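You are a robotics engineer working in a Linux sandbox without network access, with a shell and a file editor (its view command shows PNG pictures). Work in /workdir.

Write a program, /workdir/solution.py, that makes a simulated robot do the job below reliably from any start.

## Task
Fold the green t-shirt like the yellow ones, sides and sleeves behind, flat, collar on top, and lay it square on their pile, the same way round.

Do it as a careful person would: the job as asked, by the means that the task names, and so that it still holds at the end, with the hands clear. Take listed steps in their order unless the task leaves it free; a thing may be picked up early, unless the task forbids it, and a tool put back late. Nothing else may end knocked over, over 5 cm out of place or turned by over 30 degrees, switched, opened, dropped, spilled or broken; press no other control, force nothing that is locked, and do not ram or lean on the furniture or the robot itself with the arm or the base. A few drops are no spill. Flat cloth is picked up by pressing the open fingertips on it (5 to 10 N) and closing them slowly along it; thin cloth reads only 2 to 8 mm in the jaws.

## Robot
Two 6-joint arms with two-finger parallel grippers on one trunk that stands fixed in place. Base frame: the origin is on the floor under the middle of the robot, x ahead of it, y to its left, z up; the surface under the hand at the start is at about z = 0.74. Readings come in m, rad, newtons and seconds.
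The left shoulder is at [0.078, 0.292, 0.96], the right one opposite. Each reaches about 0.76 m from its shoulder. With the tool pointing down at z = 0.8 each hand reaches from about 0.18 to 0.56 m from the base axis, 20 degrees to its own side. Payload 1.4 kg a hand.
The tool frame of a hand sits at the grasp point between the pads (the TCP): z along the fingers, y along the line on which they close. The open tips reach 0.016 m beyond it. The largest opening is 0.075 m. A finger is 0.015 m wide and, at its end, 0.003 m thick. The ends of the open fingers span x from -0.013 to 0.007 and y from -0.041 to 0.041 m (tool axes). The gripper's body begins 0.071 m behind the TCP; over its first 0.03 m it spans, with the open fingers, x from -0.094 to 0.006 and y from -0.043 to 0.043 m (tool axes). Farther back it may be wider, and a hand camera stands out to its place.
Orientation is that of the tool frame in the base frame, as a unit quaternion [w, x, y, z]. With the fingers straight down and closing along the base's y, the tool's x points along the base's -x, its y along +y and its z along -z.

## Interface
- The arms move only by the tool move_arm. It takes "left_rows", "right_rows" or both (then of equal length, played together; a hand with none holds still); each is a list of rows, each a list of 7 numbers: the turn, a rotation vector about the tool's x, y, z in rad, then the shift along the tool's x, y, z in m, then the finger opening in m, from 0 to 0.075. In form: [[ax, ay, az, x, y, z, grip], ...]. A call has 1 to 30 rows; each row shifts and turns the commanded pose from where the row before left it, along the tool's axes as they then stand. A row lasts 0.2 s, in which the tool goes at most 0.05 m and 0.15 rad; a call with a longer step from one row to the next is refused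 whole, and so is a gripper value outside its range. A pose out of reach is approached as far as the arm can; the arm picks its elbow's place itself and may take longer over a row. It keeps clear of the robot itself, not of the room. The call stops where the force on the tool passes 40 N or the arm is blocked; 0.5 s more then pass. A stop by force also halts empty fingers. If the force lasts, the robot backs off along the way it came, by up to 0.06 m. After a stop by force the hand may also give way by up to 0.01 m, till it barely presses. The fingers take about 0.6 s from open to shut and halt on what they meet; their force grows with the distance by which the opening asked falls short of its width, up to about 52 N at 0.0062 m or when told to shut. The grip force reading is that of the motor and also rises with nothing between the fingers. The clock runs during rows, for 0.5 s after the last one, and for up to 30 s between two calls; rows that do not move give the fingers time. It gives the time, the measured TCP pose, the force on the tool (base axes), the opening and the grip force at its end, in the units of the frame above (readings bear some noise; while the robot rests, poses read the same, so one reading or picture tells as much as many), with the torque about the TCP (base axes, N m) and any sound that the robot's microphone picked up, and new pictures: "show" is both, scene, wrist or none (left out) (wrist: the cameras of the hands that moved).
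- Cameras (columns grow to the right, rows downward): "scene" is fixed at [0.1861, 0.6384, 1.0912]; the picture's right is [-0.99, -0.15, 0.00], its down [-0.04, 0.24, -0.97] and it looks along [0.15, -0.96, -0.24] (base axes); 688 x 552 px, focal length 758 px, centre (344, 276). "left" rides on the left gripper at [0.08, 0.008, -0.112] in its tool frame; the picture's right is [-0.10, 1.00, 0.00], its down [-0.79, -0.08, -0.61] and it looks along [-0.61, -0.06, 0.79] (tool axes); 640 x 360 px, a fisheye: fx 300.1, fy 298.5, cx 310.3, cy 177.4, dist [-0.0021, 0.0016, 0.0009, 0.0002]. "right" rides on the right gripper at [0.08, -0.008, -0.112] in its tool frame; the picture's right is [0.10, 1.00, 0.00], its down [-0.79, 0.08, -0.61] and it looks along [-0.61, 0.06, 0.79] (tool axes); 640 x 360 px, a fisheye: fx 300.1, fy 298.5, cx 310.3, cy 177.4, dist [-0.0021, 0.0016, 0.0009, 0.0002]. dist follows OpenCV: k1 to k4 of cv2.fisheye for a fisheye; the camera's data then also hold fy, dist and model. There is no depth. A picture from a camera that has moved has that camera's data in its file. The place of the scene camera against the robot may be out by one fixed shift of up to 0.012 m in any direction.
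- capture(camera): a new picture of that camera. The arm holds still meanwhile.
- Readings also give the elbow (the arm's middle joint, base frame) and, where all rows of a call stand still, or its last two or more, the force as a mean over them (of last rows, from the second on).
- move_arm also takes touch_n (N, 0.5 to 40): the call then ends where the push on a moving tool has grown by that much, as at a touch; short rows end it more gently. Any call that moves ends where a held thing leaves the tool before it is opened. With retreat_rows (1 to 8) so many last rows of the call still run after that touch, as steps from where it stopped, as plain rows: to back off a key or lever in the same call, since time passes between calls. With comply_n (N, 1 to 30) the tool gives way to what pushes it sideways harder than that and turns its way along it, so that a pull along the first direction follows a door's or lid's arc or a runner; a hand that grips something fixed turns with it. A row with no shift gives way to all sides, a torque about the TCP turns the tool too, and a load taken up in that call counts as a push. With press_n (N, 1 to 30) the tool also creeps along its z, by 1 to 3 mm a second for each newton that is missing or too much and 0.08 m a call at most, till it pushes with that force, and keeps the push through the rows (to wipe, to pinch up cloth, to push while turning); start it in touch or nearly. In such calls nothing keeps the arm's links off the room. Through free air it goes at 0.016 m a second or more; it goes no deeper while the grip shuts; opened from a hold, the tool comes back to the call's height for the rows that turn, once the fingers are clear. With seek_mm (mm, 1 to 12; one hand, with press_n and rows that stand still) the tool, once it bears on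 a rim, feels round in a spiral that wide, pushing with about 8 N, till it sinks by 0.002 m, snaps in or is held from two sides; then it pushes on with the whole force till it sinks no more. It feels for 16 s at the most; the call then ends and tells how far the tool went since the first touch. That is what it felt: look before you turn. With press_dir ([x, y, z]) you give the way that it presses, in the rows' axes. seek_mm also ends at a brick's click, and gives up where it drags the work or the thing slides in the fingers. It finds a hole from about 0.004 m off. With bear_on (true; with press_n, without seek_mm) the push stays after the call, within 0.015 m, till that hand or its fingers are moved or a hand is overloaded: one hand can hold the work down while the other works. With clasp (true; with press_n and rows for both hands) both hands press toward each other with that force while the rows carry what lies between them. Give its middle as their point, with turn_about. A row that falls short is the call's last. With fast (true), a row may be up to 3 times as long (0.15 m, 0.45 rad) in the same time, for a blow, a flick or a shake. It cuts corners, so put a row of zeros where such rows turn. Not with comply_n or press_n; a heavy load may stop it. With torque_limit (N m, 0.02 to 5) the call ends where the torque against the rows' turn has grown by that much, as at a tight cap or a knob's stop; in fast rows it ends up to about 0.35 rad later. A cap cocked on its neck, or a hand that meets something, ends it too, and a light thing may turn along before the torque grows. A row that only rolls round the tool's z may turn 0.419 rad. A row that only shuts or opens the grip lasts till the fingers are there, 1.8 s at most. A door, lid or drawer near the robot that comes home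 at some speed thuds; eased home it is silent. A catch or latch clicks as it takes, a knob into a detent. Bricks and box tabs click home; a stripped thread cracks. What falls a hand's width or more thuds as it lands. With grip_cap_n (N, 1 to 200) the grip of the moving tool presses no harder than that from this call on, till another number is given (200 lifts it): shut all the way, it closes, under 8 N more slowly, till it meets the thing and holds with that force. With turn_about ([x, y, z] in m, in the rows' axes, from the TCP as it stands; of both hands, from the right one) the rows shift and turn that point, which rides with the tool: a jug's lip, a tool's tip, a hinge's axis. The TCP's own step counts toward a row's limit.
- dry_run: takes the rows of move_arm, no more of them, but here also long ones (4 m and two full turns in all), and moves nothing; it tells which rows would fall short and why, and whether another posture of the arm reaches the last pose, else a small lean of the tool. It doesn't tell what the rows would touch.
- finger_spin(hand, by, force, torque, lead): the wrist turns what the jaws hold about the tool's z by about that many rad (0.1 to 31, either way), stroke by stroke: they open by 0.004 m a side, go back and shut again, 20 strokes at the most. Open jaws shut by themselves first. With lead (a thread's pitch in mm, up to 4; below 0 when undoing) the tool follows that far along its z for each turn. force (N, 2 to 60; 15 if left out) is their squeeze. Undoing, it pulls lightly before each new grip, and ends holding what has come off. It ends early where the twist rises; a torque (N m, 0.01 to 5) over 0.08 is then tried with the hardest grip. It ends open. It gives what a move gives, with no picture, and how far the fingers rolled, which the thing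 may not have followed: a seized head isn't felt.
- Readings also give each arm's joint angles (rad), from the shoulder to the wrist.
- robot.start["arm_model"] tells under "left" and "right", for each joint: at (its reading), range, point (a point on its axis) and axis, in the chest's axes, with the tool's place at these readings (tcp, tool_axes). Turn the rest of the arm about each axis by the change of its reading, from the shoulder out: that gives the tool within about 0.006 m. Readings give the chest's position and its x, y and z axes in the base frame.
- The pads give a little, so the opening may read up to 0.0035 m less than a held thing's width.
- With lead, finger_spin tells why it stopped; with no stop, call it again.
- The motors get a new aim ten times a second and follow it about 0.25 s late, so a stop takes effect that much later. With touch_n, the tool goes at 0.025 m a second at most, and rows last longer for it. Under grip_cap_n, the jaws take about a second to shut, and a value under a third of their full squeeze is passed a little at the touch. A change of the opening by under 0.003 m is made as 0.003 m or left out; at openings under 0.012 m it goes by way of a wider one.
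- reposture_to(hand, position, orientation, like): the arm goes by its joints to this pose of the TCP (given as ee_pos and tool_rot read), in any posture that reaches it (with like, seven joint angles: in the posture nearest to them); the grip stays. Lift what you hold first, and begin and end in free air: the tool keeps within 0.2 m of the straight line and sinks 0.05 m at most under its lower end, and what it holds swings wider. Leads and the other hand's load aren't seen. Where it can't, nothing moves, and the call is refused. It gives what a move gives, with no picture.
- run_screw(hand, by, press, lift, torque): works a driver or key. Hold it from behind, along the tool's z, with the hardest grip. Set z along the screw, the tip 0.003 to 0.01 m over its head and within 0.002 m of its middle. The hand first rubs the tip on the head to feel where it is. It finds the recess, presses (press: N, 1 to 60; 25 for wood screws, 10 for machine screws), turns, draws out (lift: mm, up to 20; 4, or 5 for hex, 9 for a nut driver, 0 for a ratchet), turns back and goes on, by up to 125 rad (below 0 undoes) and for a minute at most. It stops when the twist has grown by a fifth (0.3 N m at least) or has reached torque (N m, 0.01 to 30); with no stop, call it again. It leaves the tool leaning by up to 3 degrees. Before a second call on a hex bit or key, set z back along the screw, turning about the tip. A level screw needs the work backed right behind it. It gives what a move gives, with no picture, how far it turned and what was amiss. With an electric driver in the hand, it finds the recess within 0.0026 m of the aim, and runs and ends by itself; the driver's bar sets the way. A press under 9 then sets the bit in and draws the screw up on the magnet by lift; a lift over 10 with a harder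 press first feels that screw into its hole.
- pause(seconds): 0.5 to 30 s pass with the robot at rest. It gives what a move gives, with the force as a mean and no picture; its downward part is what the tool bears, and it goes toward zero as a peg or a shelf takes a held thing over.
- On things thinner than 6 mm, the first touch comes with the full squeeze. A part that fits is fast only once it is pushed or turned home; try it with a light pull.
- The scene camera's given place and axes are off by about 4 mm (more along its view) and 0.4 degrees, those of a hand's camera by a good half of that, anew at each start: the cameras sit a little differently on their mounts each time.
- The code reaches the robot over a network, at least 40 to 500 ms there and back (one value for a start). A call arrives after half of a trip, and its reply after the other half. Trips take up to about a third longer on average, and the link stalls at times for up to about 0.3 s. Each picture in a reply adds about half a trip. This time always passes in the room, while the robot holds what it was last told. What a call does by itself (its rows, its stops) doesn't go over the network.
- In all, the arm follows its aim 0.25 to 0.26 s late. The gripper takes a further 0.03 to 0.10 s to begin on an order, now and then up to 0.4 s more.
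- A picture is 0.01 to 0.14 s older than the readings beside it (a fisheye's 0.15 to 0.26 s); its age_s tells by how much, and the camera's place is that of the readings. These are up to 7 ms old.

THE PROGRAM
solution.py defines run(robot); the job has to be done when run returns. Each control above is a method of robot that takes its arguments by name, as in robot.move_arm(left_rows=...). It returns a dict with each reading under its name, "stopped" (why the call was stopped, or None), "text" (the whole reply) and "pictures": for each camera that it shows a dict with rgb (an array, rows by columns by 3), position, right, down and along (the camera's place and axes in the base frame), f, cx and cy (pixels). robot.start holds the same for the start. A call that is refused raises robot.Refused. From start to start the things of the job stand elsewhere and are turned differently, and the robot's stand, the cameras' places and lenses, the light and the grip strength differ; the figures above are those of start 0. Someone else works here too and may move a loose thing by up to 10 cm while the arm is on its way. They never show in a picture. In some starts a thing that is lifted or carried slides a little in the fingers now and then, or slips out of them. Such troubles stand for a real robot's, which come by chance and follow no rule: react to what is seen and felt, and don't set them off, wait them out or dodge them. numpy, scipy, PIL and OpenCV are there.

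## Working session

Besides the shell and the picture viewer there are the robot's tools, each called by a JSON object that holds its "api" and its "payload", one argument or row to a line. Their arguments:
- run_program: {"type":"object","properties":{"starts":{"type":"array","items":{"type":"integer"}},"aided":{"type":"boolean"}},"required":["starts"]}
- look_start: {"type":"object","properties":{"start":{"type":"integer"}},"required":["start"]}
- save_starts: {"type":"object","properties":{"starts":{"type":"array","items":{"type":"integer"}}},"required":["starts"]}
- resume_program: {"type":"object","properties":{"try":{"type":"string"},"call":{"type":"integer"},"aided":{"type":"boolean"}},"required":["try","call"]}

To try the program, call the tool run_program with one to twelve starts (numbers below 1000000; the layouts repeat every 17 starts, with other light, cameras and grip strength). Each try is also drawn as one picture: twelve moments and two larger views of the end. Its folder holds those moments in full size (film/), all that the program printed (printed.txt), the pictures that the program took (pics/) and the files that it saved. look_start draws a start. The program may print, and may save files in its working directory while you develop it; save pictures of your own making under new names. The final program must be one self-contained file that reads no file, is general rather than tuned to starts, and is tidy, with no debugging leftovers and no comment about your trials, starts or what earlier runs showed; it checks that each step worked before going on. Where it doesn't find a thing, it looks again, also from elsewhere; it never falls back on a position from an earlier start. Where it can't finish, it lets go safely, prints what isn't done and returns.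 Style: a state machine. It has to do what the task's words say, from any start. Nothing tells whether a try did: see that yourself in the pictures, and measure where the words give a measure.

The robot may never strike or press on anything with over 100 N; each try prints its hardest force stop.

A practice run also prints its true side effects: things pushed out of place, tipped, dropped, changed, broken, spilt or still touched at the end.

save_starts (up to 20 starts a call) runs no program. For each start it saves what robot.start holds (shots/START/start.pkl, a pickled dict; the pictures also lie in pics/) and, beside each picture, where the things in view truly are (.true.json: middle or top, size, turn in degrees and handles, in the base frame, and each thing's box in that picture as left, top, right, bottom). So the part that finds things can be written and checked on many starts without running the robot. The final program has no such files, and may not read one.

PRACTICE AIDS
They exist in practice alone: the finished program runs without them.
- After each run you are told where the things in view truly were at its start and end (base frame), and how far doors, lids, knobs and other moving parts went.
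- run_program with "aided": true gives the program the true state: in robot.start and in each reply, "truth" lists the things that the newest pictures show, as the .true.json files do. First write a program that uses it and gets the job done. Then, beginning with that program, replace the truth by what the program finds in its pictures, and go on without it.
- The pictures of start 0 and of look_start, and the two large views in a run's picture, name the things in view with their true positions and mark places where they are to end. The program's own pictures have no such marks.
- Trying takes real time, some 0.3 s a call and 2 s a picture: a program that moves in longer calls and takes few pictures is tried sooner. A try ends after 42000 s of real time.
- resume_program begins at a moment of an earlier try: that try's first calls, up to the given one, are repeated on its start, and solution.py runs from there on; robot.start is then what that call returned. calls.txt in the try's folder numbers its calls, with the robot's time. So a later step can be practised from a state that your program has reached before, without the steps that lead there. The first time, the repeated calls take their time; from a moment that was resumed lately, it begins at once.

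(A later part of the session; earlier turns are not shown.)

```bash
cd /workdir && ls && wc -l src/* solution.py && cat build.sh
```

```text
build.sh
dev
mkres.py
pics
runs
say.txt
shots
solution.py
src
src_v10
src_v11
src_v12
src_v13
src_v14
src_v15
src_v16
src_v17
src_v18
src_v9
start0
   341 src/a_motion.py
   353 src/b_camera.py
   191 src/c_hands.py
   359 src/d_job.py
  1244 solution.py
  2488 total
#!/bin/bash
cd /workdir; if [ -z "$1" ]; then cat src/[a-d]_*.py > solution.py; else cat src/[a-d]_*.py dev/harness.py dev/$1.py > solution.py; fi
```

```bash
cd /workdir && cat src/d_job.py
```

```text
# ------------------------------------------------------------------ the job

HALF_WIDTH = 0.085      # of the shirt with its sides folded in
LENGTH = 0.396          # from the hem to the collar's tips
ROLL = 0.01             # height of the rim where the cloth is folded
CORNERS = np.array([[-.5, -.5], [.5, -.5], [.5, .5], [-.5, .5]])
SHEAR = 0.009           # the upper half creeps sideways by this much when the shirt is folded and towed
SHORT = 0.042           # the tow ends this far short, which leaves room for a last, measured pull
# For each try at the shoulders: the opening, the outer finger's dip in degrees, and the landing's way from the hem.
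SHOULDER_PINCHES = [(0.033, 3, 0.008), (0.039, 7, 0.018), (0.052, 7, 0.024), (0.045, 10, 0.02)]


class Job:
    """The state machine. Each state does one step, checks it, and returns the next state."""

    def __init__(self, robot):
        self.hands = Hands(robot)
        self.seen = [View(self.hands, hand, robot.start["pictures"][hand]) for hand in HANDS]
        self.table_edge = self.shirt = self.neck = self.hem = self.bulge = self.pack = self.size = None
        self.spread = ["right", "left"]     # the sides that are not folded in yet
        self.visits = {}

    def run(self):
        # For each state: how often it may be entered, and where to go on when it fails.
        rules = {self.survey: (3, self.survey),
                 self.check_shirt: (12, self.check_shirt),
                 self.centre: (4, self.check_shirt),
                 self.fold_side: (6, self.check_shirt),
                 self.check_strip: (10, self.check_strip),
                 self.tuck: (4, self.check_strip),
                 self.fold_half: (len(SHOULDER_PINCHES), self.check_strip),
                 self.check_pack: (8, self.check_pack),
                 self.tow: (4, self.check_pack),
                 self.check_pile: (8, self.check_pack),
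                 self.square: (3, self.check_pile)}
        state = self.survey
        while state is not None:
            most, fallback = rules[state]
            self.visits[state] = self.tried(state) + 1
            if self.tried(state) > most:
                print("Not done: the shirt is not folded and square on the pile;",
                      f"the step '{state.__name__}' did not work.")
                break
            try:
                state = state()
            except (Failed, self.hands.robot.Refused) as error:
                print(f"{state.__name__}: {error}")
                state = fallback
                self.hands.let_go()
        self.hands.travel(HOME, OPEN)

    def tried(self, state):
        return self.visits.get(state, 0)

    @property
    def pile(self):
        return self.hands.pile

    # Looking

    def look_over(self, place):
        """Both hands look down on the table round this place."""
        shift = np.r_[np.clip(place - np.array([0.43, 0]), [-0.08, -0.05], [0.04, 0.05]), 0, 0, 0, 0]
        poses = {hand: [0.43, 0.17, 0.98, -78, 10, -5] if hand in self.spread else [0.43, 0.145, 0.96, -78, 10, 2]
                 for hand in HANDS}
        self.seen = self.hands.look({hand: mirrored(pose, hand) + shift for hand, pose in poses.items()}, 0.02)
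        return self.seen

    def look_round(self, place):
        """The right hand looks down on this place from two opposite sides."""
        out = Spot(*place, bearing(place - self.hands.arms["right"].foot))
        poses = [out.pose(-0.05, -side * 0.03, 0.28, 85 * side, -12 * side, -10) for side in (1, -1)]
        poses.sort(key=lambda pose: abs(pose[3] - self.hands.here("right", out.heading)[3]))
        self.seen = [self.hands.look({"right": pose}, OPEN)[0] for pose in poses]
        return self.seen

    def set_pile(self, views):
        pile = find_pile(views)
        if pile is None:
            raise Failed("the pile is not in sight")
        self.hands.pile = pile

    def set_pack(self, near, level):
        pack, size = find_pack(self.look_round(near), self.pack, level + ROLL)
        if pack is None:
            raise Failed("the folded shirt is not in sight")
        self.pack, self.size = pack, size

    def outline(self):
        """The shirt's outline with the sides folded so far."""
        low, high = (SIDE[side] * (1 if side in self.spread else HALF_WIDTH) for side in ("right", "left"))
        return np.clip(SHIRT, [-1, low], [1, high])

    def locate(self):
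        """Look again where the shirt lies."""
        views, outline = self.look_over(self.shirt.world([0.2, 0])), self.outline()
        rough, score = search(views, "green", CLOTH, outline, self.shirt.heading + np.arange(-30, 31, 3))
        if score < 0.4:
            raise Failed("the green shirt is not in sight")
        self.shirt = fit_part(rim_points(views, CLOTH), rough, outline, [0.2, 0], 0.3)

    def work_spot(self):
        """Where both hands reach all of the shirt, and it lies on the table and clear of the pile."""
        rim = blend(SHIRT, 60)
        for y in np.arange(0.008, 0.1, 0.008):
            spot = Spot(np.clip(self.table_edge + 0.016, 0.25, 0.275), y, -1)
            if self.pile.distance(np.c_[spot.world(rim), [TABLE] * len(rim)]).min() > 0.022:
                break
        return spot.moved(0, -0.012) if self.spread == ["left"] else spot

    def off_centre(self):
        hem, collar = self.work_spot().local(self.shirt.world([[0, 0], [LENGTH, 0]]))
        slack = 1 + 0.3 * self.tried(self.centre) + 0.5 * (2 - len(self.spread))
        return max(abs(hem[0]) / 0.018, abs(hem[1]) / 0.025, abs(collar[1]) / 0.035) > slack

    # States

    def survey(self):
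        """Find the shirt and the pile; each new try looks from elsewhere."""
        aside = [(0, 0), (0.07, 0.08), (-0.04, -0.08)][self.tried(self.survey) - 1]
        views = self.seen + self.hands.look({"left": [0.37 + aside[0], 0.06 + aside[1], 0.96, -10, 0, 0],
                                             "right": [0.33 + aside[0], -0.40 + aside[1], 1.0, -5, 0, 0]}, OPEN)
        rough, score = search(views, "yellow", PILE_RIM, FOLDED)
        if score < 0.2:
            raise Failed("the pile is not in sight")
        pile_views = self.look_round(rough.origin)
        self.shirt = find_shirt(views + self.look_over(np.add([0.43, 0], aside)))
        if self.shirt is None:
            raise Failed("the green shirt is not in sight")
        self.table_edge = find_table_edge(self.seen)
        self.set_pile(pile_views)
        return self.centre if self.off_centre() else self.fold_side

    def check_shirt(self):
        self.locate()
        return self.centre if self.off_centre() else self.fold_side if self.spread else self.check_strip

    def centre(self):
        """Slide the shirt to the work spot, pressing where it is drawn rather than pushed."""
        shirt, goal = self.shirt, self.work_spot()
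        cloth = np.mgrid[0.02:0.38:0.04, -0.14:0.15:0.04].reshape(2, -1).T
        moves = shirt.local(goal.world(cloth)) - cloth
        moves /= np.linalg.norm(moves, axis=1, keepdims=True) + 0.01

        def pushing(u):
            offsets = cloth - np.c_[0 * cloth[:, 0] + u, 0.115 * np.sign(cloth[:, 1])]
            return (np.linalg.norm(offsets, axis=1) + (offsets * moves).sum(1)).sum()

        def way(hand, u):
            k, v = SIDE[hand], 0.115 if hand in self.spread else 0.062
            first, last = (spot.pose(u, k * v, 0, -45 * k) for spot in (shirt, goal))
            return blend([first, last + 0.1 * (last - first)], 7)

        choices = [{hand: way(hand, u) for hand in HANDS} for u in sorted((0.05, 0.13, 0.22, 0.3), key=pushing)]
        self.hands.slide(self.hands.best_plan(choices, [[25, 1, 20]] * 2), 6, 0.045)
        self.shirt = goal
        return self.check_shirt

    def fold_side(self):
        """Fold one side onto the back: its own hand takes the cuff, the other one the hem's corner."""
        side = self.spread[0]
        k, other, points = SIDE[side], OTHER[side], rim_points(self.seen, CLOTH)
        sleeve = fit_part(points, self.shirt, SHIRT, [0.285, k * 0.21], 0.07)
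        hem = fit_part(points, self.shirt, SHIRT, [0.02, k * 0.14], 0.07)
        edges = {side: sleeve.moved(0.283, k * 0.2275, k * 121), other: hem.moved(0.024, k * 0.1505, k * 90)}
        cuff = arc(edges[side].pose(-0.007, 0, 0, -90 * k, 0, 5),
                   self.shirt.pose(0.273, -k * 0.011, 0.02, -20 * k, 15 * k, 10), 0.115)
        choices = [{side: cuff, other: arc(edges[other].pose(-0.007, 0, 0, (about - 90) * k),
                                           hem.pose(0.024, k * 0.037, 0.016, about * k, tilt * k), 0.045)}
                   for about, tilt in ((0, 15), (165, -15))]
        paths = self.hands.pinch(self.hands.best_plan(choices, [LEVEL, LOOSE, LOOSE]), edges, 0.028)
        self.spread.pop(0)
        self.lay_over(paths, dict.fromkeys([other, side], self.shirt.shift(0, -k * 0.03, 0.016)))
        return self.check_shirt if self.spread else self.check_strip

    def lay_over(self, paths, wipes):
        """Carry a flap over and let it go. If that is cut short, the hands that still hold finish one by one."""
        hands = self.hands
        if hands.carry(paths):
            hands.release(wipes)
            return
        for hand in sorted(wipes, key=hands.holds):
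            if hands.holds(hand):
                path = paths[hand]
                done = np.linalg.norm(path[:-1, :3] - hands.pose(hand)[:3], axis=1).argmin()
                rest = blend(np.vstack([hands.here(hand, path[done, 3]), path[done + 1:]]), len(path))
                hands.carry(hands.plan({hand: rest}, [FIXED, LOOSE, LOOSE])[0])
            hands.release({hand: wipes[hand]})
            hands.travel({hand: PARKED[hand]})

    def check_strip(self):
        """With both sides folded in, nothing may stand out sideways."""
        self.locate()
        self.neck = fit_part(rim_points(self.seen, CLOTH), self.shirt, SHIRT, [0.39, 0], 0.065)
        local = np.vstack([points[SIDE[view.hand] * points[:, 1] > 0] for view in self.seen
                           for points in [self.shirt.local(rim_points([view], TABLE + ROLL))]])
        local = local[(abs(local - [0.2, 0]) < [0.24, 0.27]).all(1)]
        lower = local[abs(local[:, 0] - 0.07) < 0.05, 1]
        sides, end = [lower[k * lower > 0.045] for k in (1, -1)], local[(abs(local) < [0.035, 0.06]).all(1), 0]
        if min(map(len, [*sides, end])) < 3:
            raise Failed("the shirt's hem is not in sight")
        self.hem = self.shirt.moved(np.median(end), sum(map(np.median, sides)) / 2)
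        self.bulge = local[np.argsort(abs(local[:, 1]))[-3]]
        if abs(self.bulge[1]) > HALF_WIDTH + 0.028 and self.tried(self.tuck) < 4:
            return self.tuck
        return self.centre if self.off_centre() else self.fold_half

    def tuck(self):
        """Fold in what still stands out."""
        u, v = self.bulge
        hand = "left" if v > 0 else "right"
        k, u = SIDE[hand], max(u, 0.028) if u < 0.2 else u - 0.012
        edge = self.shirt.moved(u, v, 90 * k)
        edge = onto_rim(rim_points(self.seen, CLOTH), edge, 0.01, 0.04) or edge
        beyond = abs(self.shirt.local(edge.origin)[1]) - HALF_WIDTH
        path = arc(edge.pose(-0.007, 0, 0, -90 * k),
                   self.shirt.pose(u, k * min(HALF_WIDTH + 0.03 - beyond, 0.055), 0.018, 0, 15 * k), 0.65 * beyond)
        self.hands.go({OTHER[hand]: PARKED[OTHER[hand]]})
        paths = self.hands.best_plan([{hand: path}], [LEVEL, LOOSE, LOOSE])
        self.lay_over(self.hands.pinch(paths, {hand: edge}, 0.028), {hand: edge.shift(-0.03, 0, 0.016)})
        return self.check_strip

    def fold_half(self):
        """Take the shoulders and lay them on the hem, which brings the front and the collar to the top."""
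        hands, hem = self.hands, self.hem.moved(0, -SHEAR)
        edges = {hand: self.neck.moved(0.381, k * 0.073, k * 15) for hand, k in SIDE.items()}
        opening, dip, landing = SHOULDER_PINCHES[self.tried(self.fold_half) - 1]

        def onto(points, spot):
            return onto_shoulder(points, spot, np.sign(self.neck.local(spot.origin)[1]))

        def plan():
            wishes, span = {}, np.linalg.norm(edges["left"].origin - edges["right"].origin)
            for hand, k in SIDE.items():
                first = edges[hand].pose(-0.003 - opening / 2, 0, 0, -90 * k, -dip * k, 20)
                last = hem.pose(landing, k * (span / 2 - 0.005), 0.03, -95 * k, 20 * k, 25)
                wishes[hand] = first + np.outer(blend([0, 0.07, 0.26, 0.5, 0.77, 1], 16), last - first)
                wishes[hand][:, 2] += blend([0, 0.068, 0.129, 0.15, 0.088, 0], 16)
            return hands.best_plan([wishes], [LEVEL, LOOSE, LOOSE])

        hands.hover(plan(), CLOTH, opening + 0.016)
        for view in hands.views(HANDS):
            edges[view.hand] = onto(rim_points([view], CLOTH), edges[view.hand])
        if None in edges.values():
            raise Failed("a shoulder is not where it was")
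        paths = hands.pinch(plan(), edges, opening, onto=onto, tries=1, force=9)
        if not hands.carry(paths, 0.028):
            done = np.linalg.norm(paths["right"][:, :3] - hands.pose("right")[:3], axis=1).argmin()
            if done < 12 or not hands.reply["stopped"] and not all(map(hands.holds, HANDS)):
                hands.follow({hand: raised(path[done::-1], 0.008) for hand, path in paths.items()})
                hands.release({hand: self.neck.shift(0.02, 0, 0.016) for hand in HANDS})
                raise Failed("the shoulders did not get over, and were laid back")
            hands.follow({hand: path[done:] for hand, path in paths.items()})
        hands.release({hand: hem.shift(-0.032, 0.01 * k, 0.016) for hand, k in SIDE.items()}, 0.024)
        self.pack = hem.moved(0.08, 0, 180)
        return self.check_pack

    def check_pack(self):
        """The shirt has to be folded in half. Look where it and the pile are now."""
        self.hands.go({"left": PARKED["left"]})
        if not self.tried(self.tow):
            self.set_pile(self.look_round(self.pile.origin))
        self.set_pack(self.pack.origin, TABLE)
        if self.size[0] > 0.8 * LENGTH and not self.tried(self.tow):
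            return self.check_strip
        return self.check_pile if np.linalg.norm(self.pile.local(self.pack.origin)) < 0.08 else self.tow

    def tow(self):
        """Draw the folded shirt by a corner of its fold round in a curve and up onto the pile."""
        hands, pack, pile = self.hands, self.pack, self.pile
        corner = onto_corner(rim_points(self.seen, TABLE + ROLL), pack.moved(*-self.size / 2, -135), 0.04, 0.06)
        if corner is None:
            raise Failed("the folded shirt's corner is not in sight")
        wish = corner.pose(-0.016, -0.008, 0, 75, 0, 8)
        paths = hands.best_plan([{"right": wish[None]}], [LEVEL])
        (aim,) = hands.pinch(paths, {"right": corner}, 0.052, TABLE + ROLL, onto_corner)["right"]
        start = hands.here("right")
        held = pack.local((wish + start - aim)[:2] - 0.01 * corner.axes[:, 0])
        turning = wrapped(pile.heading - pack.heading + 90) - 90
        first = Spot(*start[:2], pack.heading + bearing(held))
        last = Spot(*pile.world(held + [SHORT, 0]), first.heading + turning)
        places, headings, heights = tow_path(first, last, pile, hands.arms["right"].foot)
        count = len(places)
        wish = np.c_[places, TABLE + heights, start[3] + headings - headings[0] + blend([0, 12, 12, 12, 12], count),
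                     blend([0, 10, 25, 25, 20], count), [8] * count]
        wish[0] = start
        paths, _ = hands.plan({"right": wish}, [FIXED] + [[10, 20, 20]] * 6)
        arrived = hands.carry(paths, 0.022)
        if arrived:
            hands.catch_up("right", paths["right"][-1])
        done = np.linalg.norm(places - hands.pose("right")[:2], axis=1).argmin()
        towed = Spot(*places[done], headings[done])
        self.pack = towed.moved(-np.linalg.norm(held), 0, -bearing(held))
        hands.release({"right": towed.shift(0.04, 0, 0.012)}, 0.035)
        return self.check_pile if arrived else self.check_pack

    def check_pile(self):
        """The shirt has to lie square on the pile, the same way round, and be of its size."""
        self.set_pack(self.pile.origin, PILE_TOP)
        self.hands.pile = follow_pile(self.seen, self.pile)
        wanted = np.array([Pile.length, Pile.width])
        off = abs(self.pile.local(self.pack.world(CORNERS * self.size)) - CORNERS * wanted).max()
        pulled = self.tried(self.square)
        if off > 0.015 + 0.003 * pulled and pulled < 3 and self.pulls():
            return self.square
        print("Done: the folded shirt lies square on the pile." if max(off, *abs(self.size - wanted)) < 0.025 else
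              "Not done: the folded shirt lies on the pile, but does not match it.",
              f"It measures {100 * self.size[1]:.1f} by {100 * self.size[0]:.1f} cm;",
              f"its edges are up to {100 * off:.1f} cm off the pile's.")
        return None

    def pulls(self):
        """Places on the fold, each with the pull there that would square the shirt better; the best comes first.

        Only the fold gives a hold on all layers. A pull moves the shirt along it and turns it by its moment."""
        drag_centre, gyration, weights, found = 0.015, 0.06, np.array([0.6, 1, 0.1]), []
        turning = wrapped(self.pile.heading - self.pack.heading)
        fold = self.pack.moved(-self.size[0] / 2, 0)
        midway = fold.moved(max(self.size[0] / 2 - 0.004, 0.092), 0, turning / 2)
        needed = weights * np.r_[midway.local(self.pile.origin), np.radians(turning)]
        for v in np.linspace(-0.06, 0.06, 13):
            hold = np.array([-0.077, v - drag_centre])
            across = np.array([-hold[1], hold[0]])
            ways = np.radians(bearing(hold) + np.arange(-24, 25, 3))
            forces = np.c_[np.cos(ways), np.sin(ways)]
            motions = weights * np.c_[forces, forces @ across / gyration ** 2]
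            motion = max(motions / np.linalg.norm(motions, axis=1, keepdims=True), key=needed.dot)
            motion = motion * max(motion @ needed, 0)
            gain = np.linalg.norm(needed) - max(np.linalg.norm(needed - motion), 0.003)
            if gain > 0.0035:
                *shift, angle = motion / weights
                found.append((gain - 0.02 * abs(v), fold.moved(0, v, 180), midway.axes @ (shift + angle * across)))
        return [pull[1:] for pull in sorted(found, key=lambda pull: -pull[0])]

    def square(self):
        """Pinch the shirt's fold and draw it into line with the pile."""
        hands = self.hands
        overrun = 0.008 if self.tried(self.square) == 1 else 0.012
        for edge, pull in self.pulls():
            choices = []
            for side in (1, -1):
                first = edge.pose(-0.013, 0, Pile.height + 0.008, 90 * side)
                last = first + np.r_[pull - overrun * edge.axes[:, 0], 0.017, 0, 12 * side, 0]
                choices.append({"right": arc(first, last, 0.008, 5)})
            try:
                path = hands.best_plan(choices, [LEVEL, [5, 15, 15]])["right"]
            except Failed:
                continue
            (aim,) = hands.pinch({"right": path[:1]}, {"right": edge}, 0.039, PILE_TOP + ROLL, onto_fold)["right"]
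            hands.carry({"right": path + aim - path[0]}, 0.012)
            hands.release({"right": edge.shift(0.04, 0, 0.012)}, 0.035)
            return self.check_pile
        raise Failed("the hand does not reach the shirt's fold")


def run(robot):
    Job(robot).run()
```

```bash
cd /workdir && cat src/c_hands.py && cat dev/ed.py && cat dev/c45.py && ls runs | tail -30
```

```text
# ------------------------------------------------------------------ handling cloth

OPEN = 0.075
# Degrees of heading, tilt and lean that are cheap to give: none, with both fingertips on the table, in the air.
FIXED, LEVEL, LOOSE = [0.1, 0.1, 0.1], [12, 1.2, 15], [22, 17, 25]


def mirrored(pose, hand):
    """A pose given for the left hand, for either hand."""
    return np.array(pose, float) * [1, SIDE[hand], 1, SIDE[hand], SIDE[hand], 1]


PARKED = {hand: mirrored([0.46, 0.33, 0.93, 0, 0, 10], hand) for hand in HANDS}
HOME = {hand: mirrored([0.34, 0.12, 0.96, 0, 0, 0], hand) for hand in HANDS}


def arc(first, last, height, count=11):
    """A path that rises steeply from one pose and sinks steeply to another."""
    time = np.linspace(0, 1, count)
    share = 0.5 * time + 0.25 * (1 - np.cos(np.pi * time))
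    path = first + np.outer(share, last - first)
    path[:, 2] += height * (1 - abs(2 * share - 1) ** 1.4) ** (1 / 1.4)
    return path


def tow_path(first, last, pile, foot, count=24):
    """Places, headings and heights that take a towed corner from one spot on the table to another on the pile.

    The cloth follows like a trailer, whose drawbar is the shorter the higher the corner is held.
    The way ends nearly straight, which keeps the fold taut while the corner comes down."""
    reach, height, sharpest = 0.61, 0.145, np.array([51, 52, 52, 50, 42, 32, 12])

    def drive(x):
        step, spots = x[0] / count, [[*first.origin, np.radians(first.heading), 0.025]]
        for i, steering in enumerate(np.radians(blend(x[1:], count))):
            east, north, heading, lift = spots[-1]
            turning = np.sin(steering) * step / (0.165 - 0.4 * lift)
            course = heading + turning / 2 + steering
            place = np.array([east + step * np.cos(course), north + step * np.sin(course), TABLE])
            lift = min(np.interp(pile.distance(place), [0.03, 0.15], [height, 0.025]),
                       pile.height + 0.028 + 1.3 * step * (count - 1 - i))
            spots.append([*place[:2], heading + turning, lift])
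        spots = np.array(spots)
        return spots[:, :2], np.degrees(spots[:, 2]), spots[:, 3]

    def residuals(x):
        places, headings, lifts = drive(x)
        missed = (pile.local(places[-1]) - pile.local(last.origin)) / [0.005, 0.0015]
        too_far, too_sharp = np.linalg.norm(places - foot, axis=1) - reach, abs(x[1:]) - sharpest
        outer_corner = places[:, 0] - np.sqrt(0.18 ** 2 - (lifts - 0.02) ** 2) * np.cos(np.radians(headings - 48))
        past_pile = ((pile.local(places) - [0.11, 0.1]) * [1, -1]).min(1)
        excess = np.r_[too_far / 0.01, (outer_corner + 0.016 - FARTHEST) / 0.007, past_pile / 0.015, too_sharp / 5]
        return np.r_[missed, (headings[-1] + 2.5 - last.heading) / 3.3, np.maximum(excess, 0),
                     x[0] / 0.2, x[1:] / 48, np.diff(x[1:]) / 20]

    steering = np.clip((last.heading - first.heading) / 4, -45, 45)
    guess = np.r_[np.linalg.norm(last.origin - first.origin) * (1 + abs(steering) / 120), [steering] * len(sharpest)]
    return drive(least_squares(residuals, guess, x_scale=[0.1] + [20] * len(sharpest), max_nfev=60).x)


class Hands(Body):
    """Looks, presses, pinches, carries and lets go."""

    def go(self, goals, grip=None):
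        for _ in range(2):
            if self.travel(goals, grip):
                return
        idle = {hand: PARKED[hand] for hand in HANDS}
        if not (self.travel(idle, grip) and self.travel(goals, grip)):
            raise Failed("an arm found no free way")

    def views(self, hands):
        self.call({hand: [[0.0] * 6 + [self.arms[hand].grip]] for hand in hands}, show="wrist")
        return [View(self, hand, self.reply["pictures"][hand]) for hand in hands]

    def look(self, poses, opening):
        paths, _ = self.plan({hand: np.array([pose], float) for hand, pose in poses.items()}, [[15, 10, 8]])
        self.go({hand: path[0] for hand, path in paths.items()}, opening)
        return self.views(poses)

    def here(self, hand, heading=0):
        """The hand's place as measured and its angles as told, with the heading nearest to the given one."""
        arm = self.arms[hand]
        pose = np.r_[self.pose(hand)[:3], to_pose(*arm.as_true(arm.place, arm.frame))[3:]]
        pose[3] = heading + wrapped(pose[3] - heading)
        return pose

    def rise(self, hands, by=0.04):
        wishes = {hand: np.array([self.here(hand), raised(self.here(hand), by)]) for hand in hands}
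        self.follow({hand: path[1:] for hand, path in self.plan(wishes, [FIXED, [8, 8, 8]])[0].items()})

    def hover(self, paths, level, opening):
        """Go a little above the places on this level where the paths begin."""
        wishes = {hand: np.array([np.r_[path[0, :2], level + 0.04, path[0, 3:]]]) for hand, path in paths.items()}
        self.go({hand: path[0] for hand, path in self.plan(wishes, [[3, 3, 3]])[0].items()}, opening)

    def downward(self, hands, force):
        """The options that make these hands press straight down."""
        push = -sum(self.arms[hand].frame[2] for hand in hands)
        return {"press_n": force, "press_dir": (push / np.linalg.norm(push)).tolist()}

    def press(self, poses, level, force, opening):
        """Set the open fingertips down on cloth that is expected at this level."""
        paths = {}
        for hand, pose in poses.items():
            lowest_corner = abs(np.sin(np.radians(pose[4:]))) @ [opening / 2, 0.01]
            low = np.r_[pose[:2], level + 0.003 + lowest_corner, pose[3:]]
            paths[hand] = np.array([raised(low, 0.022), low])
        if not self.follow(paths, grip=opening, step=0.014):
            raise Failed("a hand did not get down to the cloth")
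        for rows in (5, 3, 3):
            self.still(paths, [opening] * rows, **self.downward(paths, force))
            paths = [hand for hand in paths if self.reply[hand + "_wrist_force"][2] < 0.4 * force]
            if not paths:
                break

    def slide(self, paths, force, opening):
        """Press on the spread cloth and push it along the paths."""
        self.hover(paths, CLOTH + 0.005, opening)
        for view in self.views(paths):
            if not view.sample(view.masks["green"], paths[view.hand][None, :1, :2], CLOTH).all():
                raise Failed("the cloth is not where it was")
        self.press({hand: path[0] for hand, path in paths.items()}, CLOTH, force, opening)
        for hand, path in paths.items():
            path[:, 2] = self.pose(hand)[2] - 0.003
        self.follow({hand: path[1:] for hand, path in paths.items()}, step=0.014, **self.downward(paths, force))
        self.rise(paths)

    def pinch(self, paths, edges, opening, level=CLOTH, onto=onto_rim, tries=3, force=7):
        """Pinch the cloth's rim where the paths begin, and return the paths from where it is held.

        edges are the spots on the rim there, with u outward. A hand that misses takes a deeper bite."""
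        paths = {hand: path.copy() for hand, path in paths.items()}
        edges, empty = dict(edges), list(paths)
        self.hover(paths, level, min(opening + 0.016, OPEN))
        for deeper in 0.004 * np.arange(tries):
            for view in self.views(empty):
                hand = view.hand
                seen = onto(rim_points([view], level), edges[hand])
                if seen is None:
                    raise Failed("the cloth's edge is not where it was")
                paths[hand][:, :2] += seen.origin - edges[hand].origin
                edges[hand] = seen
            outward = {hand: np.r_[edges[hand].axes[:, 0], 0, 0, 0, 0] for hand in empty}
            self.press({hand: paths[hand][0] - deeper * outward[hand] for hand in empty}, level, force, opening)
            self.still(empty, [0.0])
            for hand in filter(self.holds, empty):
                paths[hand] += np.outer(np.linspace(-deeper, 2.5 * deeper, len(paths[hand])), outward[hand])
            empty = [hand for hand in empty if not self.holds(hand)]
            if not empty:
                return paths
            opening = min(opening + 0.008, OPEN)
            self.rise(empty)
            self.still(empty, [opening])
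        for hand in set(paths) - set(empty):
            self.rise([hand], 0.012)
            self.release({hand: edges[hand].shift(0.025, 0, 0.008)})
        raise Failed("the fingers got no hold of the cloth")

    def carry(self, paths, step=0.025):
        """Follow the paths with cloth in the hands. Returns whether it arrived in all of them."""
        return self.follow({hand: path[1:] for hand, path in paths.items()}, step=step) and all(map(self.holds, paths))

    def catch_up(self, hand, goal):
        """Make up for the way by which the soft arm has fallen short of its goal."""
        short = goal[:3] - self.pose(hand)[:3]
        if np.linalg.norm(short) > 0.004:
            self.follow({hand: np.array([goal + np.r_[short, 0, 0, 0]])})

    def release(self, wipes, opening=0.02):
        """Open the fingers a little and draw them off by the wipes, which lays the pinched rim down flat."""
        self.still(wipes, [opening])
        wishes = {}
        for hand, wipe in wipes.items():
            clear = self.here(hand) + np.r_[wipe, 0, 0, 0]
            clear[0] = max(clear[0], BEAM[0] + 0.013)
            wishes[hand] = np.array([self.here(hand), clear, raised(clear, 0.03)])
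        paths, _ = self.plan(wishes, [FIXED, [15, 15, 15], LOOSE])
        if not self.follow({hand: path[1:] for hand, path in paths.items()}, step=0.025):
            for hand in wipes:
                self.rise([hand])

    def let_go(self):
        """Open both hands gently and lift those that are down at the cloth."""
        for hand in HANDS:
            if self.arms[hand].grip < 0.02:
                self.still([hand], [0.025])
            if self.pose(hand)[2] < TABLE + 0.08:
                self.rise([hand], 0.06)
import os; os.chdir('/workdir')
def sub(p,a,b,n=1):
    s=open(p).read(); assert s.count(a)>=1,(p,a); open(p,'w').write(s.replace(a,b) if n==0 else s.replace(a,b,n))
def between(p,a,b,new):
    s=open(p).read(); i=s.index(a); j=s.index(b,i) if b else len(s); open(p,'w').write(s[:i]+new+s[j:])
A,B,C,D=['src/'+n for n in('a_motion.py','b_camera.py','c_hands.py','d_job.py')]
from lib2 import *
# widths at each stage; with IMG=1 also top views
ims=[]
for r in runs2(sys.argv[1],sys.argv[2]):
    D=load2(r); V,S=strip_of(D)
    P=np.vstack([p[SIDE[v.hand]*p[:,1]>0] for v in V for p in [S.local(rim_points([v],TABLE+.01))]])
    prof=[[np.percentile(k*P[(abs(P[:,0]-u)<.02)&(k*P[:,1]>.04)&(abs(P[:,1])<.2),1],80)*1000 if ((abs(P[:,0]-u)<.02)&(k*P[:,1]>.04)&(abs(P[:,1])<.2)).any() else 0 for u in (.03,.1,.17,.23,.29,.34)] for k in (1,-1)]
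    row=[topview(V,S.moved(.2,0),TABLE+.01,400,260)]; txt=''
    for j,pair in enumerate(D['rounds'][2:]):
        W=D['V'](pair[0],.075)+D['V'](pair[1],.075); z=TABLE+.01+.041*(j>0); K,size=find_pack(W,D['pile'] if j else S.moved(.08,0,180),z); txt+=f' {size[1]*1000:.0f}x{size[0]*1000:.0f}'
        if j<2 or j==len(D['rounds'])-3: row.append(topview(W,K,z,400,260))
    print(no(r),'L%2d'%(no(r)%17),'left',np.round(prof[0]).astype(int),'right',np.round(prof[1]).astype(int),'sum',np.sum(prof,0).round().astype(int),txt,flush=True)
    cv2.putText(row[0],str(no(r)),(2,12),0,.45,(255,0,255),1); ims.append(np.hstack((row+[row[0]*0])[:4]))
if os.environ.get('IMG'):
    ims+=[ims[0]*0]*(len(ims)%2); Image.fromarray(np.vstack([np.hstack(ims[i:i+2]) for i in range(0,len(ims),2)])).save('v.png')
026_start10452
027_start10452
028_start10452
029_start10452
030_start10452
031_start10452
032_start10608
032_start10626
032_start10644
032_start10662
032_start10680
032_start10698
032_start10716
032_start10735
032_start10754
032_start10775
032_start10793
032_start10809
033_start10819
033_start10838
033_start10857
033_start10875
033_start10893
033_start10913
033_start10924
033_start10945
033_start10952
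033_start10980
033_start10985
033_start11009
```

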